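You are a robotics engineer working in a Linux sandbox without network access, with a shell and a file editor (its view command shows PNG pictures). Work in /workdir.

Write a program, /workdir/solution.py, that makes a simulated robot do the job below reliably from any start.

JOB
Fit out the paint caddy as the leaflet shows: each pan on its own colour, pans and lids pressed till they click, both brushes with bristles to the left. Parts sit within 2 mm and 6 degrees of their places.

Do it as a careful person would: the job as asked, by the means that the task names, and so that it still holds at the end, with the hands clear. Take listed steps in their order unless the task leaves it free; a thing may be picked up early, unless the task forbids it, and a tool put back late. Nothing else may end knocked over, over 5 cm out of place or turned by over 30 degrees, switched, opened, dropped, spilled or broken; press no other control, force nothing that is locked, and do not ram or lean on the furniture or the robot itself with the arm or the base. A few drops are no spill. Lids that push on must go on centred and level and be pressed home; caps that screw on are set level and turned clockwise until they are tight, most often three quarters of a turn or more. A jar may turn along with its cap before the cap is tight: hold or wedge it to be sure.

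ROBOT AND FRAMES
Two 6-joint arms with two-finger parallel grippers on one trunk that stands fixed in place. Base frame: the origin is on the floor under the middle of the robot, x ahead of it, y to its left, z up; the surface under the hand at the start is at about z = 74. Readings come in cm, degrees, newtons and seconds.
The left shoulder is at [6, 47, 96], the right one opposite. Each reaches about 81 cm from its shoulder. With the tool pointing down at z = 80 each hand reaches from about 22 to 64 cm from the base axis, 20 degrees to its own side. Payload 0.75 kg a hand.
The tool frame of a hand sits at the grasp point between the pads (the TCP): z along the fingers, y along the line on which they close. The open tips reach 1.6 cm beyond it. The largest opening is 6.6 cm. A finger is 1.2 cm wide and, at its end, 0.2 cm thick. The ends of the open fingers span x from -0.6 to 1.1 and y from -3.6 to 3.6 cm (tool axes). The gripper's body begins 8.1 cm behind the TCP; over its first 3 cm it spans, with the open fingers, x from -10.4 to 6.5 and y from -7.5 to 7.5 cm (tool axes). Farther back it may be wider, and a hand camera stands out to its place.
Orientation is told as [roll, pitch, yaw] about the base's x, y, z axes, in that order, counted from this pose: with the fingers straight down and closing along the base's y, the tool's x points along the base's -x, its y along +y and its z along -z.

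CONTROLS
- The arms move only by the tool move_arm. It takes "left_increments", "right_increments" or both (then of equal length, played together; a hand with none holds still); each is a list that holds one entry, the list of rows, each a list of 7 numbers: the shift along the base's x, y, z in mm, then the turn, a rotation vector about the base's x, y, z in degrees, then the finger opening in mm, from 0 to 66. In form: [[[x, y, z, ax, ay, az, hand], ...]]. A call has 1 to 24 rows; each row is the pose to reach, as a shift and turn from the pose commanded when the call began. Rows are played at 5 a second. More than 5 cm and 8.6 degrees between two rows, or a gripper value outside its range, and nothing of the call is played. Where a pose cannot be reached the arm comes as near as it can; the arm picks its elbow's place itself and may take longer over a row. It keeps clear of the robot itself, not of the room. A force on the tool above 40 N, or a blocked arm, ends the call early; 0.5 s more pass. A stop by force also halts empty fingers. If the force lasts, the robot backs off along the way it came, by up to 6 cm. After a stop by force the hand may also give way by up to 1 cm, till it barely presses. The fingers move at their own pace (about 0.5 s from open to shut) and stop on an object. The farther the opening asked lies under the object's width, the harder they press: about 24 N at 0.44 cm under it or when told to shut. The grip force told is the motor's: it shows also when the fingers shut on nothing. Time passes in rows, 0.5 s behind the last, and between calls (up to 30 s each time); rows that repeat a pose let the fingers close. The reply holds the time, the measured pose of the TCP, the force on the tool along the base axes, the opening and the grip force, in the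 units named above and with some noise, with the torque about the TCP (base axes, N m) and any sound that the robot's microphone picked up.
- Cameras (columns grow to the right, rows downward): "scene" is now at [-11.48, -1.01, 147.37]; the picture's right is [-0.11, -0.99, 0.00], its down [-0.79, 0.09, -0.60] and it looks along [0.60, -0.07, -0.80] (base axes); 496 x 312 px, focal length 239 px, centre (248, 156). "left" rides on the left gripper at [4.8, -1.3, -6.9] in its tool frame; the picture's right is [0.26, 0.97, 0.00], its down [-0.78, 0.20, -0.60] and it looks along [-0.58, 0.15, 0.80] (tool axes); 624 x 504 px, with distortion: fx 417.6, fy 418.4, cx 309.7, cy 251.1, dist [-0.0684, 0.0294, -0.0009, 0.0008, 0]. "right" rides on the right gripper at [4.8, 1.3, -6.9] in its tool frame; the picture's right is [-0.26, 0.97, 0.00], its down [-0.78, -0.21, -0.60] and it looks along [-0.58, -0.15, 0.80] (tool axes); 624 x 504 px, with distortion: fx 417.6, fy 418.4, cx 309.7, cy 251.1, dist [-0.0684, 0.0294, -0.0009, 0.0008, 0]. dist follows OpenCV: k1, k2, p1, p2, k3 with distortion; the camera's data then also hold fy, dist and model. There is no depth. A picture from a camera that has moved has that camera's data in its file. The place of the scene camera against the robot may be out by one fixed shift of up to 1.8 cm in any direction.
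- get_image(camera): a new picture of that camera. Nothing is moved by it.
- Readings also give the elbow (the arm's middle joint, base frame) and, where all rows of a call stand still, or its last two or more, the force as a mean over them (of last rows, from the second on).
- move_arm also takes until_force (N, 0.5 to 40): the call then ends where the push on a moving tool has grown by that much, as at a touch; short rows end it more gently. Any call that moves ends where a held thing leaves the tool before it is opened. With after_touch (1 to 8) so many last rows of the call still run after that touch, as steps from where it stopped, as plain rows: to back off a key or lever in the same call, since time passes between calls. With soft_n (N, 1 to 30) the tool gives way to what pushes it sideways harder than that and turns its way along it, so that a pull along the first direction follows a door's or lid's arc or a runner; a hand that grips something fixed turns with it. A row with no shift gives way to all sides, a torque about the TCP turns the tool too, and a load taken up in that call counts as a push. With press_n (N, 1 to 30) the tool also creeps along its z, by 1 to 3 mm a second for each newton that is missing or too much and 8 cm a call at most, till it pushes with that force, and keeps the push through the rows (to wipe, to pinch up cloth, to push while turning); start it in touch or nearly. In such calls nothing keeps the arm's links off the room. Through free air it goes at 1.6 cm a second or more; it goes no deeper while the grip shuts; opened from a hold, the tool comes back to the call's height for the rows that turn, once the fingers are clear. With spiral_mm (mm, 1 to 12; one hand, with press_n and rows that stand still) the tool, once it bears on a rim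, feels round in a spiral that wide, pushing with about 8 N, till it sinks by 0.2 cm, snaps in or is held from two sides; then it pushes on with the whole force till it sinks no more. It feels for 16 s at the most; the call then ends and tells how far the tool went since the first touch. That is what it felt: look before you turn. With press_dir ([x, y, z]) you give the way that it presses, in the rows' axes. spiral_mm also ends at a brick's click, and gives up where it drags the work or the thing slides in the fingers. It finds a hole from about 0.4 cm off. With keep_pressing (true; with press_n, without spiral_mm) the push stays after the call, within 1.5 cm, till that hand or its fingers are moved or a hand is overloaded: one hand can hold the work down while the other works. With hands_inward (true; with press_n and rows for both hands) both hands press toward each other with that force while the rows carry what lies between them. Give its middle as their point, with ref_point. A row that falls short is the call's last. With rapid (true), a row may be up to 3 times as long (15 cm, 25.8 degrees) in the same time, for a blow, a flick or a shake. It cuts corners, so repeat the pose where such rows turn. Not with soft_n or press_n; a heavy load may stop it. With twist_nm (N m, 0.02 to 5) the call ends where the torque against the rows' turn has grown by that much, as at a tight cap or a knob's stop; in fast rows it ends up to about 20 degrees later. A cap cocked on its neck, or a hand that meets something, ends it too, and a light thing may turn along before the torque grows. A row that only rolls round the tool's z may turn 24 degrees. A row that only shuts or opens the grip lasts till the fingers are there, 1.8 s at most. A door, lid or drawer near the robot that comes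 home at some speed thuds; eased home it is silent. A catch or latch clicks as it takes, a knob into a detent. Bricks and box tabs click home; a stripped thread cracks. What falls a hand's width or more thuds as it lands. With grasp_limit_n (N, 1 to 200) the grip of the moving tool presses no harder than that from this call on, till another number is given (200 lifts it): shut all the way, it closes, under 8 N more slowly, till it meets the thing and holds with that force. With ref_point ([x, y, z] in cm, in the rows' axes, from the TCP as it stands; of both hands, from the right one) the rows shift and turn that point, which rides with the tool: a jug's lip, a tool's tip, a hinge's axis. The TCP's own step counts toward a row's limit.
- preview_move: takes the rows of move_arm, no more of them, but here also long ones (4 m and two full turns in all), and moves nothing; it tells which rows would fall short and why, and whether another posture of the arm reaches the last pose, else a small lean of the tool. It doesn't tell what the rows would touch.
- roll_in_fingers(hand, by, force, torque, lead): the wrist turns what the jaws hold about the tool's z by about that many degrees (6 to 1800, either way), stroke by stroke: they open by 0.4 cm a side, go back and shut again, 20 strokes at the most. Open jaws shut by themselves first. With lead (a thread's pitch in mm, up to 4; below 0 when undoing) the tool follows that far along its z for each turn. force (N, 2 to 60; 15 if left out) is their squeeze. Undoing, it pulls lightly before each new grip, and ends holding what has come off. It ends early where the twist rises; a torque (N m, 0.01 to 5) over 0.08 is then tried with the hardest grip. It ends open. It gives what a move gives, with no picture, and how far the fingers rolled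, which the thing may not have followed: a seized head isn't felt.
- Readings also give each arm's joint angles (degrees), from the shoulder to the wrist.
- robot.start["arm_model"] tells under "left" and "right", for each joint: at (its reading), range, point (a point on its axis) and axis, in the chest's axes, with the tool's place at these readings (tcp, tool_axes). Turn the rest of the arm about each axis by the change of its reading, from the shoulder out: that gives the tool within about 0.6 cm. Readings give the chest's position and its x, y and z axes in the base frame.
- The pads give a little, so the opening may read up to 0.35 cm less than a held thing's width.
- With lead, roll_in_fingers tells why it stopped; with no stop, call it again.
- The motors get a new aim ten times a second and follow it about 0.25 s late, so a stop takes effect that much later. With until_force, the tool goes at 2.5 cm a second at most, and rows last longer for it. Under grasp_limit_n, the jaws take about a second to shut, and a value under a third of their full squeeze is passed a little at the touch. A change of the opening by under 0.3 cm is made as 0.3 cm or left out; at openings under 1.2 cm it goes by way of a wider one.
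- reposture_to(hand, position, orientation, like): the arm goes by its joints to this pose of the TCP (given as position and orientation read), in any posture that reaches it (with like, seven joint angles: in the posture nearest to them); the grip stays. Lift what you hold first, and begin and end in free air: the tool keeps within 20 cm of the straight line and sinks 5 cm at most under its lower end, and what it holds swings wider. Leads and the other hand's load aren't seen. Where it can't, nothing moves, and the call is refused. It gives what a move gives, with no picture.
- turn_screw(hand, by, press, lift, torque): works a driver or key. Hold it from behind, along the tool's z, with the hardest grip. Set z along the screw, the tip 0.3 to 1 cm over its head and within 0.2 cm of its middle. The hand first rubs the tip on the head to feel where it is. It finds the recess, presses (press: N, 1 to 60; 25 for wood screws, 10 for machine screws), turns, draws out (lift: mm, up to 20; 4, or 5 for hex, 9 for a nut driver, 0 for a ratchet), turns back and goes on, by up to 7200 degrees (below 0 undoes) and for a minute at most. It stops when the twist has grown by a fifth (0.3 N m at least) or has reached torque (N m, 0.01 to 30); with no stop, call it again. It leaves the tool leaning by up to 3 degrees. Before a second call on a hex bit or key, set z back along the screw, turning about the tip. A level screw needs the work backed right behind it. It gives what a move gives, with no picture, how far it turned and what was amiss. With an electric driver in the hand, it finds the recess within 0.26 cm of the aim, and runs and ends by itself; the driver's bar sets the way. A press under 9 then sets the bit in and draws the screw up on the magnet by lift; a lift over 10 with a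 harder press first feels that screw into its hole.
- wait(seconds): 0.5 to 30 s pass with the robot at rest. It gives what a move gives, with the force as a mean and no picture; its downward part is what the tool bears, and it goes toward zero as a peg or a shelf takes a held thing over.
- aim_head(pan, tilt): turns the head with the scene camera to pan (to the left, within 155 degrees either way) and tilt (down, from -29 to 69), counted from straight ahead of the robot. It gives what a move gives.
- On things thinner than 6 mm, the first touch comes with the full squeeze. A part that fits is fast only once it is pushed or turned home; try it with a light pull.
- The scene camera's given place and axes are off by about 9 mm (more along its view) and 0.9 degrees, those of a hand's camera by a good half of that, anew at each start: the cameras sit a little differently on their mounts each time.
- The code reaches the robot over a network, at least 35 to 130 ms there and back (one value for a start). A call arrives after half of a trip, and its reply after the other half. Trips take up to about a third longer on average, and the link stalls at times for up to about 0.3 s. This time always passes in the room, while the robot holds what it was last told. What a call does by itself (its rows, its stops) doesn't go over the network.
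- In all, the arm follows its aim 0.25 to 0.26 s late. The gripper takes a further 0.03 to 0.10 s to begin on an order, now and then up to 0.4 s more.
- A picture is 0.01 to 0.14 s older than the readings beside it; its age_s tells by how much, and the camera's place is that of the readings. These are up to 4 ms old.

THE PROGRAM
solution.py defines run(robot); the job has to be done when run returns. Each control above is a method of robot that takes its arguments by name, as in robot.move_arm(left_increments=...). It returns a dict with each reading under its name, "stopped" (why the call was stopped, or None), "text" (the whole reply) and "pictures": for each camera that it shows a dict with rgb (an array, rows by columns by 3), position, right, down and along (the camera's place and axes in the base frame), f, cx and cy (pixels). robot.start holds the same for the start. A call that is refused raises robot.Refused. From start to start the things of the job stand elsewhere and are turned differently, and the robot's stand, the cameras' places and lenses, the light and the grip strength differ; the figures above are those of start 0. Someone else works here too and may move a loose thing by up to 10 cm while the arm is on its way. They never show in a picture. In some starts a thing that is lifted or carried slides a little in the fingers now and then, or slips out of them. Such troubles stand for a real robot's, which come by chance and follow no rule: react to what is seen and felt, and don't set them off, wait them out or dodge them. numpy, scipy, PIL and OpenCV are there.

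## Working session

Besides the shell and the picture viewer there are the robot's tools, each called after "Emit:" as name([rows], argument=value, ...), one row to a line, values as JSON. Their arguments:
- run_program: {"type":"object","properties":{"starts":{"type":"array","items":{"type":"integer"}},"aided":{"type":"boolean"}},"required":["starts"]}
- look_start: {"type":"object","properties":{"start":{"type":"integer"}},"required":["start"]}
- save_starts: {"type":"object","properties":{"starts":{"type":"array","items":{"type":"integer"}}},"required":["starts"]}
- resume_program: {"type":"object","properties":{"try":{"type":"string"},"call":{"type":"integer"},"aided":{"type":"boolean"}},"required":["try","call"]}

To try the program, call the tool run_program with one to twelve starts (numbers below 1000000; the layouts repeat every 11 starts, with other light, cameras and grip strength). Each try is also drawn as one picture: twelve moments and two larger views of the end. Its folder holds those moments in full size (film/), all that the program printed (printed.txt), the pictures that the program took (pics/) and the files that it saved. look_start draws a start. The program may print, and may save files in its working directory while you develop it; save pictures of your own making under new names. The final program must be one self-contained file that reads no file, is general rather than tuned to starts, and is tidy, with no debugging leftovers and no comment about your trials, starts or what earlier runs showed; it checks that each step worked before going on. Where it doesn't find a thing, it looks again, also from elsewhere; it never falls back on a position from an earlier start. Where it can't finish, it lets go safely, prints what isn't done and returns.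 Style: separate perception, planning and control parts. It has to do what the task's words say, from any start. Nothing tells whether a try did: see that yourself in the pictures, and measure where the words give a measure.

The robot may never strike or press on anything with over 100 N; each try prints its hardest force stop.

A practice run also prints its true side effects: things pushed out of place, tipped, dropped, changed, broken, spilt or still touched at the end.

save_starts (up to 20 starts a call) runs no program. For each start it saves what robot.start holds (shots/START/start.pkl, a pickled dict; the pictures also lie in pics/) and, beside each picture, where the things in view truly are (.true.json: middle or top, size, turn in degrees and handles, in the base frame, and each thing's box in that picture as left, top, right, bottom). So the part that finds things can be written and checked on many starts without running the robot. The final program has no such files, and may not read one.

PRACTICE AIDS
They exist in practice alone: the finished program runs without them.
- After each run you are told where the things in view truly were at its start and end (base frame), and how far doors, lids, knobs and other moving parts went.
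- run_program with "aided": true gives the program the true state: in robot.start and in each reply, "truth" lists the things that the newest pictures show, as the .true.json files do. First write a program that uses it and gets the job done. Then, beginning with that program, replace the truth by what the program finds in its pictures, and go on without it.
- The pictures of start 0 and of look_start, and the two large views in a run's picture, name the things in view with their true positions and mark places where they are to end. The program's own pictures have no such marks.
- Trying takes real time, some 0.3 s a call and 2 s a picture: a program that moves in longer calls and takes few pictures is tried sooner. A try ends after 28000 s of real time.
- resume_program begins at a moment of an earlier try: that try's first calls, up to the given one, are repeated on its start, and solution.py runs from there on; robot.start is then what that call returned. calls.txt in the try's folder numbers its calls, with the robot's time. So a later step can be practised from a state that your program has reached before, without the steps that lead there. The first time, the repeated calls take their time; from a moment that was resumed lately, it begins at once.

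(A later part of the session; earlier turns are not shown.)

```bash
cd /workdir; cat src/a_head* src/f_arm*
```

```text
"""Fits out the paint caddy as its leaflet shows.

Parts of this file: geometry, shapes of the things, perception, arm control, planning, the job.
Lengths are in cm and angles in degrees; poses are 4 x 4 matrices.
"""
import copy
from contextlib import suppress
from dataclasses import dataclass
from itertools import cycle, product

import cv2
import numpy as np
from scipy.ndimage import binary_fill_holes
from scipy.optimize import least_squares
from scipy.spatial.transform import Rotation

# ======================================================================================
# Geometry
# ======================================================================================

UP = np.array([0.0, 0.0, 1.0])
TOOL_DOWN = np.diag([-1.0, 1.0, -1.0])


def turn(vector):
    return Rotation.from_rotvec(vector, degrees=True).as_matrix()


def turn_of(matrix):
    return Rotation.from_matrix(matrix[:3, :3]).as_rotvec(degrees=True)


def pose(position=(0, 0, 0), rotation=None):
    out = np.eye(4)
    out[:3, 3] = position
    if rotation is not None:
        out[:3, :3] = rotation
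    return out


def flat_pose(x, y, z, yaw):
    return pose((x, y, z), turn([0, 0, yaw]))


def nudge(six):
    """The pose for a shift followed by a rotation vector."""
    return pose(six[:3], turn(six[3:]))


def inverse(t):
    return pose(-t[:3, :3].T @ t[:3, 3], t[:3, :3].T)


def carry(t, points):
    return np.asarray(points, float) @ t[:3, :3].T + t[:3, 3]


def shifted(t, shift):
    return pose(t[:3, 3] + shift, t[:3, :3])


def gap(start, goal):
    """Shift and rotation vector from one pose to another, in the axes both are given in."""
    return np.r_[goal[:3, 3] - start[:3, 3], turn_of(goal[:3, :3] @ start[:3, :3].T)]


def advanced(t, six):
    return pose(t[:3, 3] + six[:3], turn(six[3:]) @ t[:3, :3])


def hand_pose(position, yaw, lean=(0, 0, 0)):
    """The tool pointing down with its camera behind it as seen along the yaw, then turned by the lean."""
    return pose(position, turn(lean) @ turn([0, 0, yaw]) @ TOOL_DOWN)


def yaw_of(t):
    return np.degrees(np.arctan2(t[1, 0], t[0, 0]))


def tilt_of(t):
    return np.degrees(np.arccos(np.clip(t[2, 2], -1, 1)))


def wrapped(angle, period=360.0):
    return (angle + period / 2) % period - period / 2


def unit(v):
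    return v / (np.linalg.norm(v, axis=-1, keepdims=True) + 1e-12)


def heading(angle):
    angle = np.radians(angle)
    return np.stack([np.cos(angle), np.sin(angle), 0 * angle], -1)


def box_corners(low, high):
    return np.array([(x, y, z) for x in (low[0], high[0]) for y in (low[1], high[1]) for z in (low[2], high[2])])


# ======================================================================================
# Control: the arms
# ======================================================================================

JOINTS = [0, 1, 3, 4, 5, 6]
BASE, SHOULDER, ELBOW, SWIVEL, PITCH, ROLL = range(6)
PLAY = np.array([0.1, 0.73, 0.35, 0.07, 0.12, 0.1])     # how far friction lets each joint trail its command
STIFFNESS = np.array([2.4, 2.4, 2.4, 1.1, 1.1, 1.1])    # N m for a degree
UNBORNE = (4.0, (-0.7, 0, -13.0), 0.47)                 # the hand's weight that sags, where it acts; the upper arm's sag
MARGINS = np.array([5, 1, 5, 8, 5, 8])                  # kept to the joints' ends
WRIST_TO_TOOL = 20.0
ROWS_PER_CALL = 24
WIDE_OPEN = 6.6


class Trouble(Exception):
    """A step could not be done."""


class Hopeless(Trouble):
    """A step is not worth another try: its part shows nowhere, or cannot be taken where it lies."""


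class OutOfTime(Exception):
    """The job has taken so long that it is given up."""


def downward(pushes):
    return np.outer(pushes, (0, 0, -1, 0, 0, 0))


class Chain:
    """An arm's six joints: from their angles to the tool's pose and back."""

    def __init__(self, start, side):
        model = start["arm_model"][side]
        chest = pose(start["chest position"], np.array(start["chest axes"]).T)
        self.zero = np.array(model["at"])[JOINTS]
        self.limits = np.array(model["range"])[JOINTS]
        self.points = carry(chest, np.array(model["point"])[JOINTS])
        self.axes = unit(np.array(model["axis"])[JOINTS] @ chest[:3, :3].T)
        self.tool = chest @ pose(model["tcp"], np.array(model["tool_axes"]).T)
        self.tool[:3, :3] = Rotation.from_matrix(self.tool[:3, :3]).as_matrix()
        self.shoulder = self.points[1]

    def links(self, angles):
        turns = turn(self.axes * (angles - self.zero)[:, None])
        links = [np.eye(4)]
        for rotation, point in zip(turns, self.points):
            links.append(links[-1] @ pose(point - rotation @ point, rotation))
        return np.array(links)

    def forward(self, angles):
        return self.links(angles)[-1] @ self.tool

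    def motion(self, angles, point=(0, 0, 0)):
        """The tool's pose, and the shift of a point of it and its turn for a degree of each joint."""
        links = self.links(angles)
        tool = links[-1] @ self.tool
        axes = np.einsum("nij,nj->ni", links[:-1, :3, :3], self.axes)
        points = np.einsum("nij,nj->ni", links[:-1, :3, :3], self.points) + links[:-1, :3, 3]
        return tool, np.c_[np.cross(axes, carry(tool, point) - points) * np.pi / 180, axes].T

    def flex(self, angles, force, torque=(0, 0, 0), point=(0, 0, 0)):
        """How far the commands must lie beyond the joints for a point of the tool to push like this."""
        jacobian = self.motion(angles, point)[1]
        return (jacobian[:3].T @ force * 1.8 / np.pi + jacobian[3:].T @ torque) / STIFFNESS

    def sag(self, angles):
        weight, point, upper_arm = UNBORNE
        sag = self.flex(angles, -weight * UP, point=point)
        sag[SHOULDER] += upper_arm * np.sin(np.radians(angles[SHOULDER]))
        return sag

    def solve(self, goal, seed):
        """The angles nearest to the seed that give this pose, or None."""
        angles = np.array(seed, float)
        for _ in range(50):
            tool, jacobian = self.motion(angles)
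            miss = gap(tool, goal)
            if np.abs(miss).max() < 1e-4:
                return angles
            step = np.linalg.solve(jacobian.T @ jacobian + 1e-5 * np.eye(6), jacobian.T @ miss)
            angles += step * min(1.0, 25 / np.abs(step).max())
        return None

    def posture(self, goal):
        """The angles, elbow up and clear of the joints' ends, for a pose with the fingers pointing downward."""
        wrist = goal[:3, 3] - WRIST_TO_TOOL * goal[:3, 2] - self.shoulder
        if not 18 < np.linalg.norm(wrist) < 59.9:
            return None
        bearing = np.degrees(np.arctan2(wrist[1], wrist[0]))
        way = np.sign(self.axes[0, 2])
        roll = wrapped(bearing - yaw_of(goal[:3, :3] @ TOOL_DOWN))
        angles = self.solve(goal, [way * bearing, 30, 80, 0, 70, way * roll])
        if angles is None:
            return None
        angles = wrapped(angles)
        inside = (angles > self.limits[:, 0] + MARGINS) & (angles < self.limits[:, 1] - MARGINS)
        return angles if inside.all() and angles[ELBOW] > 22 and angles[PITCH] > 8 else None


class Arm:
    """Moves one arm and takes its camera's pictures. Poses are true ones, as far as the arm is calibrated."""

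    def __init__(self, robot, side):
        self.robot, self.side = robot, side
        self.chain = Chain(robot.start, side)
        self.take_reading(robot.start)
        self.command = self.read_angles - self.chain.sag(self.read_angles)
        self.offsets = np.zeros(6)      # true angles less those read
        self.way = np.zeros(6)          # the way each joint last went
        self.opening = WIDE_OPEN
        self.sounds = ""
        picture = robot.start["pictures"][side]
        self.white = table_colour(picture["rgb"])
        self.read_mount = inverse(self.chain.forward(self.read_angles)) @ camera_pose(picture)
        self.mount = self.read_mount
        self.finger_margin = 22

    def take_reading(self, reply):
        self.reply = reply
        rotation = Rotation.from_euler("xyz", reply[self.side + "_orientation"], degrees=True).as_matrix() @ TOOL_DOWN
        rough = np.array(reply[self.side + "_joint angles"])[JOINTS]
        exact = self.chain.solve(pose(reply[self.side + "_position"], rotation), rough)
        self.read_angles = rough if exact is None else exact
        self.width = reply[self.side + "_grip_width"]

    @property
    def angles(self):
        return self.read_angles + self.offsets

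    @property
    def pose(self):
        return self.chain.forward(self.angles)

    def reaches(self, goal):
        return self.chain.posture(goal) is not None

    def angles_for(self, goal):
        """The joint angles, nearest to the present ones, that give this pose."""
        angles = self.chain.solve(goal, self.angles)
        if angles is None:
            raise Trouble(f"the {self.side} arm cannot reach {goal[:3, 3].round(1)}")
        return angles

    def look(self):
        picture = self.robot.get_image(camera=self.side)["pictures"][self.side]
        view = View(picture, self.white)
        view.tool = self.pose
        view.pose = view.tool @ self.mount
        for hull in finger_hulls(self.width):
            view.blank(carry(view.tool, hull), self.finger_margin)
        return view

    def play(self, commands):
        """Sends these joint commands as the rows of one call."""
        origin = self.chain.forward(self.command)
        steps = [gap(origin, self.chain.forward(command)) for command in commands]
        rows = [[float(v) for v in (*step[:3] * 10, *step[3:], self.opening * 10)] for step in steps]
        try:
            self.take_reading(self.robot.move_arm(**{self.side + "_increments": [rows]}))
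        except self.robot.Refused as refusal:
            raise Trouble(f"a move of the {self.side} arm was refused: {refusal}")
        self.command = commands[-1]
        self.sounds += self.reply["text"]
        if self.reply["stopped"] or "out of reach" in self.reply["text"]:
            self.command = self.read_angles - self.chain.sag(self.read_angles)
        if self.reply["stopped"]:
            raise Trouble(f"the {self.side} arm was {self.reply['stopped']}")

    def follow(self, path, opening=None, loads=None, point=(0, 0, 0)):
        """Goes through these joint angles; the loads are the force and torque that a point of the tool is to put on its work.

        Each command leads its joint by the play that friction takes up, and by what the joint gives under the load.
        """
        self.opening = self.opening if opening is None else opening
        commands, anchor = [], self.angles
        for angles, load in zip(path, np.zeros((len(path), 6)) if loads is None else loads):
            turned = np.abs(angles - anchor) > 0.2 * PLAY
            self.way = np.where(turned, np.sign(angles - anchor), self.way)
            anchor = np.where(turned, angles, anchor)
            give = self.chain.flex(angles, load[:3], load[3:], point)
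            if load[2]:
                self.way = np.where((np.abs(give) > 2 * PLAY) | (np.arange(6) == SHOULDER), np.sign(give), self.way)
            commands.append(angles - self.offsets - self.chain.sag(angles) + self.way * PLAY + give)
        commands = self.in_steps(commands)
        for part in np.array_split(commands, int(np.ceil(len(commands) / ROWS_PER_CALL))):
            self.play(part)

    def in_steps(self, commands):
        """The commands, with more put between those that lie farther apart than a row may."""
        out = [self.command]
        for command in commands:
            step = gap(self.chain.forward(out[-1]), self.chain.forward(command))
            size = max(np.linalg.norm(step[:3]) / 4.8, np.linalg.norm(step[3:]) / 8.3)
            out += list(np.linspace(out[-1], command, 2 if size < 1 else int(1.3 * size) + 2)[1:])
        return np.array(out[1:])

    def path_to(self, goal, angles, stride):
        """Joint angles along a straight line to the goal, eased at both ends, with the tool turning as its joints allow."""
        start, last = self.chain.forward(angles), self.chain.posture(goal)
        if last is None:
            raise Trouble(f"the {self.side} arm cannot reach {goal[:3, 3].round(1)}")
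        tools = [self.chain.forward(a) for a in np.linspace(angles, last, 7)]
        turning = max(np.linalg.norm(gap(a, b)[3:]) for a, b in zip(tools, tools[1:])) * 6
        rows = max(np.linalg.norm(gap(start, goal)[:3]) / stride, turning / 7.5, np.abs(last - angles)[:3].max() / 7)
        steps = np.r_[0.5, np.ones(int(rows)), 0.5] if rows > 0.5 else np.ones(1)
        path = []
        for share in np.cumsum(steps) / steps.sum():
            plain = angles + (last - angles) * share
            tool = self.chain.forward(plain)
            line = start[:3, 3] + (goal[:3, 3] - start[:3, 3]) * share
            outward = np.linalg.norm((line - self.chain.shoulder)[:2]) > 24
            exact = self.chain.solve(pose(line if outward else np.r_[tool[:2, 3], line[2]], tool[:3, :3]), plain)
            path.append(plain if exact is None or np.abs(exact - plain).max() > 60 else exact)
        return path

    def path_through(self, goals, stride=4.2):
        path = [self.angles]
        for goal in goals:
            path += self.path_to(goal, path[-1], stride)
        return path[1:]

    def move(self, *goals, stride=4.2, opening=None):
        """Goes through free air along straight lines, so many cm in each row."""
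        path = self.path_through(goals, stride)
        self.follow(path + path[-1:], opening)
        if np.linalg.norm(gap(self.pose, goals[-1]) / (1, 1, 1, 4, 4, 4)) > 3:
            raise Trouble(f"the {self.side} arm did not get to {goals[-1][:3, 3].round(1)}")
        self.learn(path[-1])

    def learn(self, aim, share=0.6):
        """Rows count from the pose last commanded, which is not told: what a free move misses by shows where that lies."""
        self.command = self.command + share * (self.angles - aim)

    def settle(self, goal, within):
        """Corrects what a move has left."""
        for _ in range(3):
            if np.linalg.norm(gap(self.pose, goal)[:3]) > within:
                self.move(goal)

    def glide(self, goals, point, pushes=None):
        """Small steps that bring a point of the tool to where the goals have it, and the tool to their yaw.

        The elbow rests and the shoulder alone sets the height, so that a light push on the work lasts through them.
        """
        joints = [BASE, SHOULDER, PITCH, ROLL]
        tool, jacobian = self.chain.motion(self.angles, point)
        path = np.tile(self.angles, (len(goals), 1))
        for angles, goal in zip(path, goals):
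            miss = np.r_[carry(goal, point) - carry(tool, point), gap(tool, goal)[5]]
            angles[joints] += np.linalg.solve(jacobian[[0, 1, 2, 5]][:, joints], miss)
        self.way[[ELBOW, SWIVEL]] = 0
        self.follow(path, None, None if pushes is None else downward(pushes), point)
        if pushes is None:
            self.learn(path[-1], 0.5)

    def set_opening(self, opening):
        self.opening = opening
        self.play([self.command])
```

```bash
cd /workdir; cat src/e_parts* src/g_views*
```

```text
# ======================================================================================
# Perception: the loose parts
# ======================================================================================

CELL = 0.125
PLAN_Z = TABLE_Z + PAN_HEIGHT
ON_TABLE = [1.0, 1.0, 0.04, 0.02, 0.02, 20]
ANYHOW = [1.0, 1.0, 1.0, 15, 15, 20]
SIGHT_RANGE = 60.0
LEAST_SHARE = {"cup": 0.5, "dish": 0.52, "lid": 0.55, "white": 0.6, "brush": 0.55}                # 0.7 for the rest
LEAST_SHARE_PLACED = {"cup": 0.64, "dish": 0.58, "lid": 0.73, "white": 0.62, "brush": 0.45}    # 0.85 for the rest


@dataclass(eq=False)
class Part:
    """A loose part: a pan's colour or another kind, its pose, how well it fitted and from how far it was seen.

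    A perched one has fallen on the caddy or on another part.
    """
    kind: str
    pose: np.ndarray
    share: float = 1.0
    distance: float = 0.0
    perched: bool = False

    @property
    def place(self):
        return self.pose[:3, 3]

    @property
    def top(self):
        return carry(self.pose, body_of(self.kind)[1] * UP)

    def resembles(self, other):
        return self.kind == other.kind or {self.kind, other.kind} == {"cup", "dish"}

    def overlaps(self, other):
        return (np.linalg.norm((self.place - other.place)[:2]) < sum(1.9 if p.kind in ROUND else 1.0 for p in (self, other))
                and (self.perched == other.perched or self.resembles(other)))


class Plan:
    """A part of a picture, redrawn as if seen from straight above, with the strength of its edges in 18 directions."""
    PAD = 28

    def __init__(self, view, low, high):
        self.view, self.low = view, np.asarray(low, float) - self.PAD * CELL
        count = ((np.asarray(high) - low) / CELL).astype(int) + 2 * self.PAD + 1
        points = self.points(np.stack(np.meshgrid(*map(np.arange, count), indexing="ij"), -1))
        pixels = view.project(points)
        nearest = np.linalg.norm(points - view.eye, axis=2).min()
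        blurred = cv2.GaussianBlur(view.rgb, (0, 0), max(0.6, 0.45 * CELL * view.focal[0] / nearest))
        self.tones = np.log(view.sample(blurred, pixels) + DARK_LEVEL)
        self.clear = cv2.erode(view.shows(pixels).astype(np.uint8), np.ones((3, 3))) > 0
        dx, dy = (cv2.Sobel(self.tones, -1, *order) / 4 for order in ((0, 1), (1, 0)))
        xx, xy, yy = ((a * b).sum(2) for a, b in ((dx, dx), (dx, dy), (dy, dy)))
        sizes = [np.sqrt(np.abs(c * c * xx + 2 * c * s * xy + s * s * yy))
                 for c, s, _ in heading(np.arange(18) * 10.0).astype(np.float32)]
        rises = [np.maximum(sizes[k] - 1.5 * sizes[k - 9], 0) * self.clear for k in range(18)]
        self.edges = [rise / (rise + 0.04) for rise in rises]

    def points(self, cells):
        cells = np.asarray(cells, float)
        return np.concatenate([self.low + CELL * cells, np.full(cells.shape[:-1] + (1,), PLAN_Z)], -1)

    def at_height(self, cells, z):
        eye = self.view.eye
        return eye + (self.points(cells) - eye) * (eye[2] - z) / (eye[2] - PLAN_Z)

    def match(self, outline, z):
        """For each cell, how well the edges of a level outline at height z show with its middle there."""
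        scale = (self.view.eye[2] - PLAN_Z) / (self.view.eye[2] - z)
        cells = np.clip((outline.points[:, :2] * scale / CELL).round().astype(int), -self.PAD, self.PAD) + self.PAD
        ways = (np.degrees(np.arctan2(outline.across[:, 1], outline.across[:, 0])) / 10).round().astype(int) % 18
        rows, columns = np.array(self.clear.shape) - 2 * self.PAD
        score = np.zeros((rows, columns), np.float32)
        for (i, j), way in zip(cells, ways):
            score += self.edges[way][i:i + rows, j:j + columns]
        return np.pad(score / len(cells), self.PAD)


def peaks_of(score, least, apart):
    size = 2 * int(apart / CELL) + 1
    cells = np.argwhere((score >= cv2.dilate(score, np.ones((size, size)))) & (score > least))
    return cells[np.argsort(-score[tuple(cells.T)])]


def tone_at(view, points):
    """The middling tone at those of the points that show, or None if few do."""
    pixels = view.project(points)
    pixels = pixels[view.shows(pixels)]
    if len(pixels) < 0.5 * len(points):
        return None
    return np.median(np.log(view.sample(view.smooth, pixels) + DARK_LEVEL), axis=0)


def colour_miss(view, seen, name):
    """How far a tone lies from what a colour looks like in shade, in light or with a sheen on it."""
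    colour = np.array(PALETTE[name], float)
    shaded = colour * SHADOW ** np.linspace(0, 1.5, 7)[:, None]
    shiny = (colour ** 2.2 + np.linspace(0, 0.48, 7)[:, None] ** 2.2 * np.array(PALETTE["white"]) ** 2.2) ** (1 / 2.2)
    miss = seen - np.log(view.shown(np.r_[shaded, shiny]) + DARK_LEVEL)
    return np.min(np.linalg.norm(chroma(miss), axis=1) + 0.5 * np.maximum(np.abs(miss.mean(1)) - 0.08, 0))


def paint_colour(view, pan):
    """The colour of the paint in a pan at this pose, if it shows plainly."""
    seen = tone_at(view, carry(pan, grid((0, 0), PAINT * 0.7, PAN_HEIGHT, (4, 6))))
    if seen is None:
        return None
    miss, colour = min((colour_miss(view, seen, colour), colour) for colour in COLOURS)
    return colour if miss < 0.28 else None


def table_share(view, points):
    """The share of the points, among those that show, that look like the table top in light or shade."""
    pixels = view.project(points)
    pixels = pixels[view.shows(pixels)]
    if len(pixels) < 5:
        return 0.0
    red, green, blue = np.log(view.sample(view.smooth, pixels) + DARK_LEVEL).T - tone("table")[:, None]
    warmth = red - blue
    return np.mean((warmth > -0.04) & (warmth < 0.1 - 0.5 * np.minimum(green, -0.1))
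                   & (np.abs(green - 0.6 * red - 0.4 * blue) < 0.06))


def pan_guesses(plan, base=TABLE_Z, least=0.52):
    top = rectangle_edges((0, 0), (PAN + PAINT) / 2, 0, "rim", None, 0.3, 0.25)
    scores = np.array([plan.match(top.moved(flat_pose(0, 0, 0, yaw)), base + PAN_HEIGHT) for yaw in range(0, 180, 10)])
    for i, j in peaks_of(scores.max(0), least, 0.7):
        guess = flat_pose(*plan.at_height((i, j), base + PAN_HEIGHT)[:2], base, 10 * scores[:, i, j].argmax())
        colour = paint_colour(plan.view, guess)
        if colour and (colour != "white" or scores[:, i, j].max() > 1.3 * least):
            yield colour, guess


def round_guesses(plan, base=TABLE_Z, least=0.48):
    for kind, (radius, height, bore) in ROUND.items():
        rim = joined([circle_edges((0, 0), r, 0, kind, None, 36) for r in (radius, bore) if r])
        for cell in peaks_of(plan.match(rim, base + height), least, 0.6):
            guess = flat_pose(*plan.at_height(cell, base + height)[:2], base, 0)
            seen = tone_at(plan.view, carry(guess, grid((0, 0), (1.1, 1.1), height, (5, 5))))
            if seen is not None and (likeness(seen, tone("lid")) > 0.1 if kind == "lid" else np.linalg.norm(chroma(seen)) < 0.25):
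                yield kind, guess


def redness(tones):
    red, green, blue = np.moveaxis(tones, -1, 0)
    return red - green - np.maximum(green - blue, 0)


def brush_guesses(plan, base=TABLE_Z + RACK_RISE, least=0.4):
    _, labels, boxes, _ = cv2.connectedComponentsWithStats(((redness(plan.tones) > least) & plan.clear).astype(np.uint8))
    for label in np.flatnonzero(boxes[1:, 4] * CELL ** 2 > 3) + 1:
        points = plan.at_height(np.argwhere(labels == label), base + RACK_Z - RACK_RISE - TABLE_Z)
        middle = points.mean(0)
        axis, side, _ = np.linalg.svd(points - middle, full_matrices=False)[2]
        if not 4 < np.ptp(points @ axis) < 12 or np.std(points @ side) > 0.55:
            continue
        for way in (axis, -axis):
            place = middle + way * (((points - middle) @ way).max() - FERRULE[0])
            guess = flat_pose(*place, np.degrees(np.arctan2(way[1], way[0])))
            steel, hair = (tone_at(plan.view, carry(guess, grid((x, 0), (0.4, 0.15), 0.1, (5, 3)))) for x in (4.4, 6.2))
            if steel is not None and hair is not None and hair[0] - hair[2] > max(0.35, steel[0] - steel[2] + 0.25):
                yield "brush", guess


def fit_part(view, kind, guess):
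    """The part at about this pose, if its edges show there and the table shows round it."""
    place = guess[:3, 3]
    ring = place + np.concatenate([heading(np.arange(24) * 15.0) * r for r in ((8, 9) if kind == "brush" else (3.3, 4.0))])
    if table_share(view, ring + UP) < 0.5:
        return None
    distance = np.linalg.norm(view.eye - place)
    reach = int(np.clip((240 if kind == "brush" else 85) / distance, 3, 14))
    onward = unit((place - view.eye) * (1, 1, 0))
    fit = best_fit(view, part_shape(kind), [shifted(guess, onward * d) for d in (0, 0.2, -0.2, 0.4)], ON_TABLE,
                   (reach, (reach + 2) // 2, 3, 2))
    level = flat_pose(*fit.pose[:2, 3], place[2], yaw_of(fit.pose))
    return Part(kind, level, fit.share, distance) if fit.share > LEAST_SHARE.get(kind, 0.7) else None


def fit_brush(view, kind, guess):
    """The brush at about this pose on its rack or, if only the table shows beside it and it fits better so, on the table."""
    racked = fit_part(view, kind, guess)
    sides = [tone_at(view, carry(guess, grid((-1, y), (3, 0.25), 0, (12, 3)))) for y in (-1.5, 1.5)]
    if any(side is not None and side[0] - side[2] > 0.42 for side in sides):
        return racked
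    sight = carry(guess, (FERRULE[0], 0, 0)) - view.eye
    lying = fit_part(view, kind, shifted(guess, sight * RACK_RISE / -sight[2]))
    return lying if lying and (not racked or lying.share > racked.share + 0.05) else racked


def find_parts(view, caddy, around=None, within=SIGHT_RANGE):
    """The parts that the view shows standing on the table or lying on the rack, near the point given or anywhere."""
    points = table_points(*WORK_AREA, 1.5)
    near = np.linalg.norm((points - (view.eye if around is None else around))[:, :2], axis=1) < within
    points = points[near & in_sight(view, points)]
    if not len(points):
        return []
    plan = Plan(view, points[:, :2].min(0) - 1, points[:, :2].max(0) + 1)
    found = [(fit_brush if kind == "brush" else fit_part)(view, kind, guess)
             for kind, guess in (*pan_guesses(plan), *round_guesses(plan), *brush_guesses(plan))
             if off_caddy(caddy, guess[:3, 3]) > 0 and in_sight(view, guess[None, :3, 3])[0]]
    parts = []
    for part in sorted(filter(None, found), key=lambda part: -part.share):
        if not any(part.overlaps(other) for other in parts):
            parts.append(part)
    return parts


def find_perched(view, kind, around, caddy, others):
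    """The part of this kind, none of the others, that fits best near a point, however high it rests and if it leans; or None."""
    plan = Plan(view, around[:2] - 12, around[:2] + 12)
    guesser = brush_guesses if kind == "brush" else round_guesses if kind in ROUND else pan_guesses
    top = body_of(kind)[1] * UP
    leans = [np.eye(4)] + [pose(top, turn(20 * axis)) @ pose(-top) for axis in heading(np.arange(6) * 60.0)]

    def possible(part):
        ground = TABLE_Z if off_caddy(caddy, part.place) > 0 else CADDY_Z - RECESS
        return (ground - 0.5 < part.place[2] < TABLE_Z + 4.5 and tilt_of(part.pose) < 45
                and not any(part.resembles(other) and np.linalg.norm(part.top - other.top) < 1.5 for other in others))

    found = []
    for base in TABLE_Z + np.arange(5):
        for guess in (guess for name, guess in guesser(plan, base, 0.4) if name == kind and possible(Part(kind, guess))):
            fit = best_fit(view, part_shape(kind, None), [guess @ lean for lean in leans], ANYHOW, (10, 7, 5, 3, 2))
            found.append(Part(kind, fit.pose, fit.share, np.linalg.norm(view.eye - guess[:3, 3]), True))
    found = [part for part in found if part.share > LEAST_SHARE_PLACED.get(kind, 0.85) and possible(part)]
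    return max(found, key=lambda part: part.share, default=None)


def settled(view, caddy, part):
    """The perched part as one on the table, if it is level and about that low."""
    rest = TABLE_Z - body_of(part.kind)[0, 2]
    sight = part.place - view.eye
    guess = flat_pose(*(part.place + sight * (rest - part.place[2]) / sight[2]), yaw_of(part.pose))
    low = part.place[2] < rest + 0.5 and off_caddy(caddy, part.place) > 0
    lying = fit_part(view, part.kind, guess) if low else None
    return lying if lying and lying.share > part.share - 0.15 else part


def fit_held(view, kind, held, buried):
    """The pose, in the tool's frame, of the part that the fingers hold about there."""
    own = view.unmasked().seen_from(inverse(view.tool) @ view.pose)
    middle = body_of(kind).mean(0)
    starts = [held] + [shifted(held, (x, 0, z)) for x, z in ((0.2, 0), (-0.2, 0), (0, 0.25), (0, -0.25), (0.45, 0), (-0.45, 0))]
    starts += [shifted(held, (0, 0, z)) for z in (0.5, 0.75, 1.0, 1.3)]
    starts += [held @ pose(middle, turn([0, angle, 0])) @ pose(-middle) for angle in (10, -10, 20, -20, 35, -35, 50, -50)]
    return best_fit(own, part_shape(kind, None, buried, True), starts, [0.4, 0.3, 0.3, 1, 8, 1], (12, 8, 5, 3, 2), held, 0.85)


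def brush_shift(view, brush):
    """How far along its axis a brush lies from this pose, told by where its red handle ends; None if that does not show."""
    xs = np.arange(-2.4, 2.4, 0.02)
    toward = unit(carry(inverse(brush), view.eye) * [0, 1, 1])
    angles = np.radians(np.linspace(-55, 55, 11))[:, None]
    out = np.cos(angles) * toward + np.sin(angles) * np.cross(toward, (1, 0, 0))
    pixels = view.project(carry(brush, np.outer(FERRULE[0] + xs, (1, 0, 0)) + HANDLE[1][-1] * out[:, None]))
    red = np.median(redness(np.log(view.sample(view.smooth, pixels) + DARK_LEVEL)), axis=0)
    drops = np.convolve(red, np.r_[-np.linspace(0, 1, 20), np.linspace(1, 0, 20)] / 10, "valid")
    inside = view.unmasked().shows(pixels).all(0)[20:-19]
    best = np.argmax(drops * inside)
    return xs[best + 19] + 0.01 if drops[best] * inside[best] > 0.28 else None


def fit_placed(view, caddy, place):
    """The pose, from its place on, of the part that lies about there, or None."""
    own = view.seen_from(inverse(caddy @ place.pose) @ view.pose)
    if place.kind == "brush":
        shift = brush_shift(own, np.eye(4))
        if shift is None:
            return None
        starts, prior = [pose((shift, 0, 0))], [0.003, 0.2, 0.01, 0.01, 0.05, 2]
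    else:
        starts = [np.eye(4)] + [pose((*way[:2], z)) for z in (0, 0.4) for way in 0.3 * heading(np.arange(4) * 90.0)]
        prior = [0.4, 0.4, 0.3, 3, 3, 3]
    fit = best_fit(own, part_shape(place.kind, None, place.buried), starts, prior, (10, 7, 5, 3, 2), starts[0], 0.88)
    return fit.pose if fit.share > LEAST_SHARE_PLACED.get(place.kind, 0.85) and -0.4 < fit.pose[2, 3] < 1.2 else None


def off_caddy(caddy, points):
    """How far the points lie outside the board's outline."""
    return np.linalg.norm(np.maximum(np.abs(carry(inverse(caddy), points)[..., :2]) - BOARD, 0), axis=-1)


def in_sight(view, points):
    """Which points lie in the picture, near and steeply enough to tell what stands there."""
    sight = view.eye - points
    distance = np.linalg.norm(sight, axis=1)
    return (distance < SIGHT_RANGE) & (sight[:, 2] > 0.55 * distance) & view.shows(view.project(points))


# ======================================================================================
# Planning: where to look from
# ======================================================================================

VIEW_Z = 84.0
OPEN_HAND = hand_points(WIDE_OPEN)
BETWEEN_TIPS = np.array([0.4, 0.0, 1.6])
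WORK_AREA = np.array([(18.0, -62.0), (77.0, 64.0)])


def bearing_from(arm, point):
    return np.degrees(np.arctan2(*(np.asarray(point)[:2] - arm.chain.shoulder[:2])[::-1]))


def parking_pose(arm):
    return hand_pose(arm.chain.shoulder + (25, 0.1 * arm.chain.shoulder[1], 4), 0)


def view_pose(arm, target, distance, swing=0.0, lean=(0, 0)):
    """The tool's pose for seeing the target between the fingertips.

    Swing turns the tool from the way out from its shoulder; lean tips the fingers to the left and outward.
    """
    bearing = bearing_from(arm, target)
    tool = hand_pose((0, 0, 0), bearing + swing, turn([0, 0, bearing]) @ [lean[0], -lean[1], 0])
    eye = arm.mount[:3, 3]
    return shifted(tool, target - carry(tool, eye + distance * unit(BETWEEN_TIPS - eye)))


def in_free_air(arm, world, tool):
    """Whether the hand keeps above the things, off the robot's platform and short of the leaflet."""
    return (tool[2, 3] >= VIEW_Z and 23 <= tool[0, 3] <= 62 and arm.reaches(tool)
            and world.off_fixtures(carry(tool, OPEN_HAND)).min() > 3)


def inspection_pose(arm, world, target, distance, rng):
    """A pose that shows the target from about this far, or from farther if it must; a new one each time."""
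    for loosening in np.linspace(0, 1, 150):
        tool = view_pose(arm, target, distance + 25 * loosening ** 2, rng.uniform(-60, 60), (0, rng.uniform(-12, 8 + 25 * loosening)))
        if in_free_air(arm, world, tool):
            return tool
    return None


def calibration_poses(arm, world, count, rng):
    """Poses that show the caddy from postures as unlike each other as may be."""
    poses, features = [], []
    for _ in range(500):
        target = carry(world.caddy, (rng.uniform(-11, 3), rng.uniform(-1, 5), 0))
        tool = view_pose(arm, target, rng.uniform(17, 36), rng.uniform(-125, 125), (rng.uniform(-18, 18), rng.uniform(-12, 32)))
        if len(poses) < 60 and tool[2, 3] < 100 and in_free_air(arm, world, tool):
            poses.append(tool)
            features.append(arm.chain.posture(tool) / [40, 30, 30, 14, 16, 45])
    if not poses:
        return []
    features = np.array(features)
    chosen = [int(np.abs(features[:, ROLL]).argmin())]
    while len(chosen) < min(count, len(poses)):
        chosen.append(int(np.linalg.norm(features[:, None] - features[chosen], axis=2).min(1).argmax()))
    return [poses[k] for k in sorted(chosen, key=lambda k: features[k, ROLL])]


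def well_seen(view, points):
    """Which points of the table a view shows, with room round them, from near and steeply enough."""
    sight = view.eye - points
    distance = np.linalg.norm(sight, axis=1)
    seen = (distance < 56) & (sight[:, 2] > 0.62 * distance)
    for offset in heading(np.arange(4) * 90.0) * 2.5:
        seen &= view.shows(view.project(points + offset))
    return seen


def survey_poses(arm, world, sample_view, points, rng):
    """A few poses whose pictures together show the points, as far as the arm can show them."""
    poses, cover = [], []
    for _ in range(700):
        target = points[rng.integers(len(points))]
        tool = view_pose(arm, target, rng.uniform(38, 48), rng.normal(0, 50), (0, rng.uniform(-20, 15)))
        if len(poses) < 200 and in_free_air(arm, world, tool):
            poses.append(tool)
            cover.append(well_seen(sample_view.seen_from(tool @ arm.mount), points))
    chosen, unseen = [], np.ones(len(points), bool)
    while poses:
        gains = (np.array(cover) & unseen).sum(1)
        if gains.max() < max(1, 0.006 * len(points)):
            break
        chosen.append(poses[gains.argmax()])
        unseen &= ~cover[gains.argmax()]
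    return shortest_tour(arm, chosen)


def shortest_tour(arm, poses):
    left, tour, angles = [(arm.chain.posture(tool), tool) for tool in poses], [], arm.angles
    while left:
        angles, tool = left.pop(int(np.argmin([np.abs((other - angles) * [2, 2, 1, 1, 1, 1]).max() for other, _ in left])))
        tour.append(tool)
    return tour


def table_points(low, high, spacing=3.0):
    xs, ys = np.meshgrid(np.arange(low[0], high[0] + 0.1, spacing), np.arange(low[1], high[1] + 0.1, spacing))
    return np.c_[xs.ravel(), ys.ravel(), np.full(xs.size, TABLE_Z + 1)]
```

```bash
cd /workdir; cat src/i_hand*; grep -n "LEAFLET" src/*; python3 tmp/g1.py 031_start76 done6 teal; python3 tmp/g1.py 031_start78 done14 cup
```

```text
# ======================================================================================
# Control: what a hand does with the things
# ======================================================================================

PINCH_WIDTH = 3.72
PINCH_OPENING = 5.6
PRYING = 0.038                          # how far each degree that the caddy lags the hand's turn opens the fingers
INSET = 0.25                            # how far inside its recess a part's low side comes down
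TILT = np.array([5.0, 3.5])
LIGHT_PUSH = 2.0
GENTLE_PUSH = 5.0
FIRM_PUSH = 9.0
TAMPING_PUSHES = (10.0, 13.0, 16.0)
CORNERS = [(1, 1), (-1, -1), (1, -1), (-1, 1)]
SIDEWAYS = [(1, 0), (-1, 0), (0, 1), (0, -1)]


class Hand:
    """One arm at work. While it holds a part, kind tells which, grip how it was taken, and held its pose in the tool's frame."""

    def __init__(self, arm, world):
        self.arm, self.world = arm, world
        self.kind = self.grip = self.held = self.width = None

    def travel(self, goal, opening=None):
        points = hand_points(self.arm.opening if opening is None else opening)
        if self.kind:
            points = np.r_[points, carry(self.held, hull_of(self.kind))]
        self.arm.move(*route(self.arm, self.world, goal, points), opening=opening)

    def hover(self, grip):
        """Goes to the pose from which this grip is taken, unless the hand is about there."""
        if np.linalg.norm(gap(self.arm.pose, grip.backed(HOVER)) / (1, 1, 1, 6, 6, 6)) > 2.5:
            self.travel(grip.backed(HOVER), WIDE_OPEN)

    def take(self, grip, kind):
        """Goes down from the hover pose and grips the part."""
        arm = self.arm
        self.hover(grip)
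        arm.move(grip.backed(4), grip.backed(body_of(kind)[1, 2] + 0.3), stride=2.5, opening=grip.opening)
        arm.move(grip.tool, stride=0.8)
        arm.settle(grip.tool, 0.15)
        offset = (inverse(arm.pose) @ grip.tool)[:3, 3] * (1, 0, 1)
        arm.set_opening(max(grip.width - 1.0, 0))
        if not -0.35 < arm.width - grip.width < 0.35 + grip.skew / 30:
            self.let_go(grip.opening)
            raise Trouble(f"the fingers did not close on the {kind}")
        self.kind, self.grip, self.held, self.width = kind, grip, shifted(grip.held, offset), arm.width

    def let_go(self, opening):
        """Opens the fingers, draws them straight back and opens them wide."""
        self.kind = None
        self.arm.set_opening(opening)
        tool = self.arm.pose
        self.arm.move(tool @ pose((0, 0, -2.0)), tool @ pose((0, 0, -4.5)), stride=2.5)
        self.arm.move(tool @ pose((0, 0, -HOVER)), stride=2.5, opening=WIDE_OPEN)

    def holds(self):
        return self.kind is not None and abs(self.arm.width - self.width) < 0.4

    def set_down(self, tool):
        """Sets the part down as it lay when it was taken, with the tool at about this pose. Gives the part."""
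        lying = tool @ self.grip.held
        upright = lying @ inverse(self.held)
        tool = shifted(upright if self.arm.reaches(upright) else tool, -0.1 * UP)
        self.travel(lifted(self.arm, tool, 1.2))
        self.arm.move(tool, stride=0.4)
        part = Part(self.kind, shifted(lying, (self.arm.pose - tool)[:3, 3] * (1, 1, 0)), distance=SIGHT_RANGE)
        self.let_go(self.grip.opening)
        return part

    def sight(self):
        """Looks again for the caddy, which may have moved far."""
        fit = find_caddy(self.arm.look(), self.world.caddy, self.world.filled)
        if fit is None:
            raise Trouble("the caddy does not show")
        self.world.caddy = levelled(fit.pose)

    def drag(self, pinch):
        """Pinches the caddy between two slots and draws it as far toward home as the arm can."""
        arm, world = self.arm, self.world
        grip = world.caddy @ pinch
        arm.move(shifted(grip, 1.2 * UP), stride=2.5, opening=PINCH_OPENING)
        arm.settle(shifted(grip, 1.2 * UP), 0.25)
        arm.move(shifted(grip, -0.2 * UP), stride=0.5)
        arm.set_opening(PINCH_WIDTH - 1.0)
        square, width = inverse(world.caddy) @ arm.pose, arm.width
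        pinch, tips = square, carry(square, TIP)
        try:
            if abs(width - PINCH_WIDTH) > 0.4:
                raise Trouble("the fingers did not close on the caddy")
            for _ in range(4):
                way = [world.caddy] + caddy_way(world.caddy)
                path = drag_path(arm, world, pinch, way)
                if len(path) < 3 or is_home(world.caddy, 0.6) or not width - 0.2 < arm.width < PINCH_OPENING - 0.5:
                    break
                loads = drag_loads(way, len(path))
                try:
                    arm.follow(path + path[-1:], None, np.r_[loads, loads[-1:]], inverse(pinch)[:3, 3])
                finally:
                    lag = np.sign(loads[:, 5].sum()) * max(arm.width - width, 0) / PRYING
                    pinch = pose(tips, turn([0, 0, lag])) @ pose(-tips) @ square
                    world.caddy = levelled(arm.pose @ inverse(pinch))
            arm.follow([arm.angles] * 2)
        finally:
            self.let_go(PINCH_OPENING)

    def watch(self, entered=None):
        """Takes a picture and brings the poses of the caddy and of the held part up to date, with a part in the place entered."""
        view, filled = self.arm.look(), self.world.filled
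        if self.kind and self.kind != "brush":
            fit = fit_held(view, self.kind, self.held, entered.buried if entered else -1.0)
            if fit.share > (0.62 if entered else 0.45):
                self.held = fit.pose
            elif not entered:
                raise Trouble(f"the {self.kind} does not show in the fingers")
        if self.kind:
            view.blank(carry(view.tool @ self.held, hull_of(self.kind)))
        elif entered and entered not in filled:
            filled = filled + [entered]
        fit = track_caddy(view, self.world.caddy, filled)
        if fit.count >= 40:
            if fit.share < 0.45:
                raise Trouble("the caddy is not where it was")
            self.world.caddy = fit.pose
        return view

    def mouth(self, place):
        """The held part's pose just as it enters its place."""
        return self.world.caddy @ place.pose @ pose(place.depth * UP)

    def tilted(self, place, corner, inset, height):
        """The tool's pose with the part tipped toward a corner, that corner lying inset and at a height over the mouth.

        A lid goes over what the other parts go into, so that its low side is set outward instead.
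        """
        low = np.r_[corner * body_of(self.kind)[1, :2], 0]
        tilt = turn([-TILT[1] * corner[1], TILT[0] * corner[0], 0])
        shift = corner * (inset if self.kind == "lid" else -inset)
        return self.mouth(place) @ pose(low + np.r_[shift, height], tilt) @ pose(-low) @ inverse(self.held)

    def corners(self, place):
        """The ways to tip the held part that the arm has reach for."""
        ways = np.array([(0, 0)] if self.kind == "brush" else SIDEWAYS if self.kind in ROUND else CORNERS, float)
        reach = [stretch(self.arm, self.tilted(place, way, 0, 1.3)) for way in ways]
        return [way for way, far in zip(ways, reach) if far <= max(58.0, min(reach))]

    def sunk(self, place):
        """How deep the held part lies in its place."""
        return -(inverse(self.mouth(place)) @ self.arm.pose @ self.held)[2, 3]

    def slide_in(self, place, corner):
        """Sets the tipped part's low corner into the recess and slides it against the wall, so that the rest drops in."""
        arm, point = self.arm, self.held[:3, 3]
        arm.move(self.tilted(place, corner, INSET, 0.5), stride=0.5)
        for _ in range(3):
            goal = self.tilted(place, corner, INSET, 0.35)
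            if np.linalg.norm((carry(goal, point) - carry(arm.pose, point))[:2]) > 0.08:
                arm.glide([goal] * 2, point)
        steps = [(INSET, 0.1, 0), (INSET, -0.15, 0.5), (INSET, -0.15, 1)]
        steps += [(inset, -0.2, 1) for inset in np.linspace(INSET, -0.25, 7)[1:]]
        steps += [(-0.25, -0.3, 1), (-0.1, -0.4, 1.5), (0, -0.4, 2), (0, -0.4, 1)]
        arm.glide([self.tilted(place, corner, inset, height) for inset, height, _ in steps], point,
                  [LIGHT_PUSH * share for _, _, share in steps])

    def press(self, place, push):
        """Sets the part level in its place, pushes it down and eases off. Tells whether it clicked."""
        arm = self.arm
        goal = arm.angles_for(self.world.caddy @ place.pose @ inverse(self.held))
        pushes = np.r_[LIGHT_PUSH, np.arange(LIGHT_PUSH, push, 3.0), [push] * 3, push / 2, 1, 1]
        path = [arm.angles + (goal - arm.angles) * min(1.0, (row + 1) / 3) for row in range(len(pushes))]
        arm.follow(path, None, downward(pushes), self.held[:3, 3])
        return self.clicked()

    def clicked(self):
        return "snap" in self.arm.sounds or "click" in self.arm.sounds

    def true_up(self, place):
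        """Shifts the brush along its clips till it lies at its place."""
        seat = self.world.caddy @ place.pose
        for _ in range(5):
            if abs((inverse(seat) @ self.arm.pose @ self.held)[0, 3]) > 0.04:
                self.arm.glide([shifted(seat @ inverse(self.held), 0.1 * UP)] * 2, self.held[:3, 3])

    def enter(self, place, corner):
        """Tries to bring the part, which hovers over its place, into it. Tells whether that worked."""
        self.watch()
        self.slide_in(place, corner)
        if self.press(place, FIRM_PUSH if place.clicks else GENTLE_PUSH):
            return True
        self.watch(place)
        entered = self.sunk(place) > (place.depth - 0.25 if self.kind == "brush" else 0.16)
        if entered and self.kind == "brush":
            self.true_up(place)
        return entered

    def put_in(self, place):
        """Puts the held part into its place and lets go. Tells whether it clicked."""
        corners = self.corners(place)
        self.arm.sounds = ""
        for attempt in range(4):
            corner = corners[attempt % len(corners)]
            if attempt:
                self.arm.move(shifted(self.arm.pose, (self.sunk(place) + 1.3) * UP), self.tilted(place, corner, INSET, 1.3), stride=0.6)
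            else:
                self.travel(self.tilted(place, corner, INSET, 1.3))
            try:
                entered = self.enter(place, corner)
            except Trouble:
                if not self.clicked():
                    raise
                entered = True
            if entered:
                self.let_go(self.width + 1.0)
                return self.clicked()
        raise Trouble(f"the {self.kind} does not go into its place")

    def tamp(self, place):
        """Presses with the shut fingertips on the middle of a part that lies in its place. Tells whether it clicked."""
        arm = self.arm
        top = carry(self.world.caddy @ place.pose, body_of(place.kind)[1] * UP)
        tool = leaning(flat_pose(*top, yaw_of(self.world.caddy @ place.pose)), (0, 0, 0), 0)
        arm.move(shifted(tool, 4 * UP), opening=0.0)
        arm.move(shifted(tool, 0.8 * UP), stride=1.0)
        arm.settle(shifted(tool, 0.8 * UP), 0.15)
        arm.sounds = ""
        with suppress(Trouble):     # a stop by force ends the pushing
            for push in TAMPING_PUSHES:
                if not self.clicked():
                    pushes = np.r_[0, LIGHT_PUSH, np.arange(LIGHT_PUSH, push, 3.0), [push] * 3, push / 2, 1]
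                    arm.follow([arm.angles_for(tool)] * len(pushes), None, downward(pushes), TIP)
        self.let_go(0.0)
        return self.clicked()

    def find_in(self, place):
        """The pose, from this place on, of the part that lies in or on it; None if it shows from no side."""
        grip = seated_grip(self.arm, place.kind, self.world.caddy @ place.pose)
        self.hover(grip)
        seen = fit_placed(self.watch(place), self.world.caddy, place)
        for swing in (30, -30):
            aside = grip.backed(HOVER + 2) @ pose(rotation=turn([0, 0, swing]))
            if seen is None and self.arm.reaches(aside):
                self.travel(aside)
                seen = fit_placed(self.watch(place), self.world.caddy, place)
        return seen


def sits(place, seen, slack=1.0):
    """Whether a part seen at this pose, from its place on, is in that place."""
    if seen is None:
        return False
    if place.kind == "brush":
        return abs(seen[0, 3]) < 0.09 * slack and abs(seen[1, 3]) < 0.3 and abs(yaw_of(seen)) < 3
    return np.linalg.norm(seen[:2, 3]) < 0.2 * slack and abs(seen[2, 3]) < 0.3 * slack and tilt_of(seen) < 4 * slack
src/b_shapes.py:28:LEAFLET = (42.0, 29.7, 30.0)            # width, height, backward lean
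src/d_caddy.py:36:    if abs(np.linalg.norm(left - right) - LEAFLET[0]) > 8:
src/h_plan.py:57:            width, height, lean = LEAFLET
leaflet [68.73  1.32 74.  ] -0.044120679492658285 ends [ 68.75  22.32  74.    68.72 -19.68  74.  ]
[74.51 28.41 74.  ] 118.55402044464614
left 15
   yaw 8 lean 44 skew 21 st 58.1 room [-0.3  1.1  2.1  3.2] low 0.28 post [ 20.75  67.98  44.12 -36.96  33.18  53.36] hov True
   yaw -53 lean 44 skew 8 st 60.5 room [3.1 4.  5.3 8. ] low 0.28 post None hov True
   yaw -46 lean 44 skew 15 st 59.3 room [2.9 3.7 4.9 7.5] low 0.28 post None hov True
   yaw -46 lean 41 skew 15 st 59.9 room [2.9 3.6 4.8 7.3] low 0.31 post None hov True
   yaw -40 lean 44 skew 21 st 58.4 room [2.8 3.4 4.6 7. ] low 0.28 post None hov True
  best None None
right 0
  best None None
leaflet [67.76  2.31 74.  ] 0.0028647836447751513 ends [ 67.76  23.31  74.    67.76 -18.69  74.  ]
[65.35 -5.35 74.  ] 0.678659765679236
left 0
  best None None
right 9
   yaw 35 lean 44 skew 0 st 58.2 room [0.  1.3 3.4 6.8] low 0.88 post [35.06 67.64 43.6  -0.01 24.79 -0.04] hov True
   yaw 20 lean 44 skew 0 st 58.8 room [0.6 2.  4.3 6.9] low 0.88 post None hov True
   yaw 20 lean 41 skew 0 st 59.5 room [0.6 1.9 4.2 7.8] low 0.91 post None hov True
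   yaw 20 lean 38 skew 0 st 60.3 room [0.5 1.9 4.1 7.7] low 0.93 post None hov True
   yaw 35 lean 41 skew 0 st 58.9 room [0.  1.3 3.4 6.8] low 0.91 post None hov True
  best None None
```

```bash
cd /workdir; ls shots | head -50; ls shots/10 shots/10/pics 2>/dev/null; cat dev/driver_full.py; cat dev/rec.py; ls runs/031_start76 | head -50; ls runs/031_start76/pics | head -30
```

```text
0
1
10
11
12
13
14
15
16
17
18
19
2
20
21
22
23
24
25
26
27
28
29
3
30
4
5
6
7
8
9
shots/10:
pics
start.pkl

shots/10/pics:
000_left.json
000_left.png
000_left.true.json
000_right.json
000_right.png
000_right.true.json
000_scene.json
000_scene.png
000_scene.true.json
import sys; sys.path.insert(0,'/workdir/dev')
from harness import *
def run(robot):
    drive(robot,lambda job: job.work())
"""dev only: logging robot wrapper, view store, checkpoints"""
import sys,time,pickle,json,glob,os; sys.path.insert(0,'/workdir/dev')
import core
from core import *
cv2.setNumThreads(1)
np.set_printoptions(precision=2,suppress=True,linewidth=220)
def extra(o): return [x for x in o['text'].split('\n') if x and not x.startswith(('t:','left_','right_','chest','head','left joints','right joints'))]
class Rec:
    now=None
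    def __init__(s,robot,first=0): s.r=robot; s.start=robot.start; s.Refused=robot.Refused; s.log=[]; s.views=[]; s.n=first; s.tag=''; s.known={}; s.last=robot.start; Rec.now=s; s.note(robot.start)
    def note(s,o):
        if 'truth' in o: s.truth=o['truth']
        for t in o.get('truth',[]): s.known[(t['name'],round(t['centre'][0]),round(t['centre'][1]))]=t
    def __getattr__(s,n):
        if n.startswith('__') or n=='truth': raise AttributeError(n)
        def f(**kw):
            t=time.time(); o=getattr(s.r,n)(**kw); s.n+=1; s.note(o); s.last=o
            s.log.append((s.n,n,kw,{k:v for k,v in o.items() if k!='pictures'},time.time()-t)); 
            if n=='get_image': s.pic=o['pictures'][kw['camera']]
            return o
        return f
    def save(s,**more): pickle.dump(dict(log=s.log,views=s.views,known=list(s.known.values()),start={k:v for k,v in s.start.items() if k!='pictures'},**more),open('rec.pkl','wb'))
_look=Arm.look
def look(self):
    v=_look(self); r=Rec.now
    if r:
        v.index=r.n
        r.views.append(dict(index=r.n,tag=r.tag,side=self.side,pose=v.pose,tool=v.tool,width=self.width,white=self.white,read_angles=self.read_angles,margin=self.finger_margin,truth=r.last.get('truth'),
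            pic={k:x for k,x in r.pic.items() if k!='rgb'},jpg=cv2.imencode('.png',r.pic['rgb'])[1]))
    return v
Arm.look=look
def load(run):
    d=pickle.load(open(glob.glob(f'/workdir/runs/{run}*/rec.pkl')[0],'rb')); return d
def view_of(d):
    v=View(dict(d['pic'],rgb=cv2.imdecode(d['jpg'],1)),d['white']); v.__dict__.update({k:d[k] for k in('index','tag','side','pose','tool','width','read_angles','truth')})
    for hull in finger_hulls(v.width): v.blank(carry(v.tool,hull),d['margin'])
    return v
def kind_of(t):
    n=t['name']
    return 'lid' if 'lid' in n else 'cup' if 'cup' in n else 'dish' if 'dish' in n else 'brush' if 'brush' in n else n.split()[0] if 'pan' in n else 'caddy' if 'caddy' in n else None
calls.txt
ck_done0.pkl
ck_done1.pkl
ck_done10.pkl
ck_done11.pkl
ck_done12.pkl
ck_done13.pkl
ck_done14.pkl
ck_done15.pkl
ck_done16.pkl
ck_done17.pkl
ck_done18.pkl
ck_done19.pkl
ck_done2.pkl
ck_done3.pkl
ck_done4.pkl
ck_done5.pkl
ck_done6.pkl
ck_done7.pkl
ck_done8.pkl
ck_done9.pkl
ck_held0.pkl
ck_held1.pkl
ck_held10.pkl
ck_held11.pkl
ck_held12.pkl
ck_held13.pkl
ck_held14.pkl
ck_held15.pkl
ck_held16.pkl
ck_held17.pkl
ck_held18.pkl
ck_held19.pkl
ck_held2.pkl
ck_held3.pkl
ck_held4.pkl
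ck_held5.pkl
ck_held6.pkl
ck_held8.pkl
ck_held9.pkl
ck_home.pkl
ck_stock.pkl
film
film.png
pics
printed.txt
rec.pkl
solution.py
trace.txt
000_left.json
000_left.png
000_right.json
000_right.png
000_scene.json
000_scene.png
005_scene.json
005_scene.png
010_left.json
010_left.png
012_left.json
012_left.png
015_left.json
015_left.png
018_left.json
018_left.png
020_left.json
020_left.png
023_left.json
023_left.png
027_right.json
027_right.png
029_right.json
029_right.png
032_right.json
032_right.png
035_right.json
035_right.png
038_right.json
038_right.png
```

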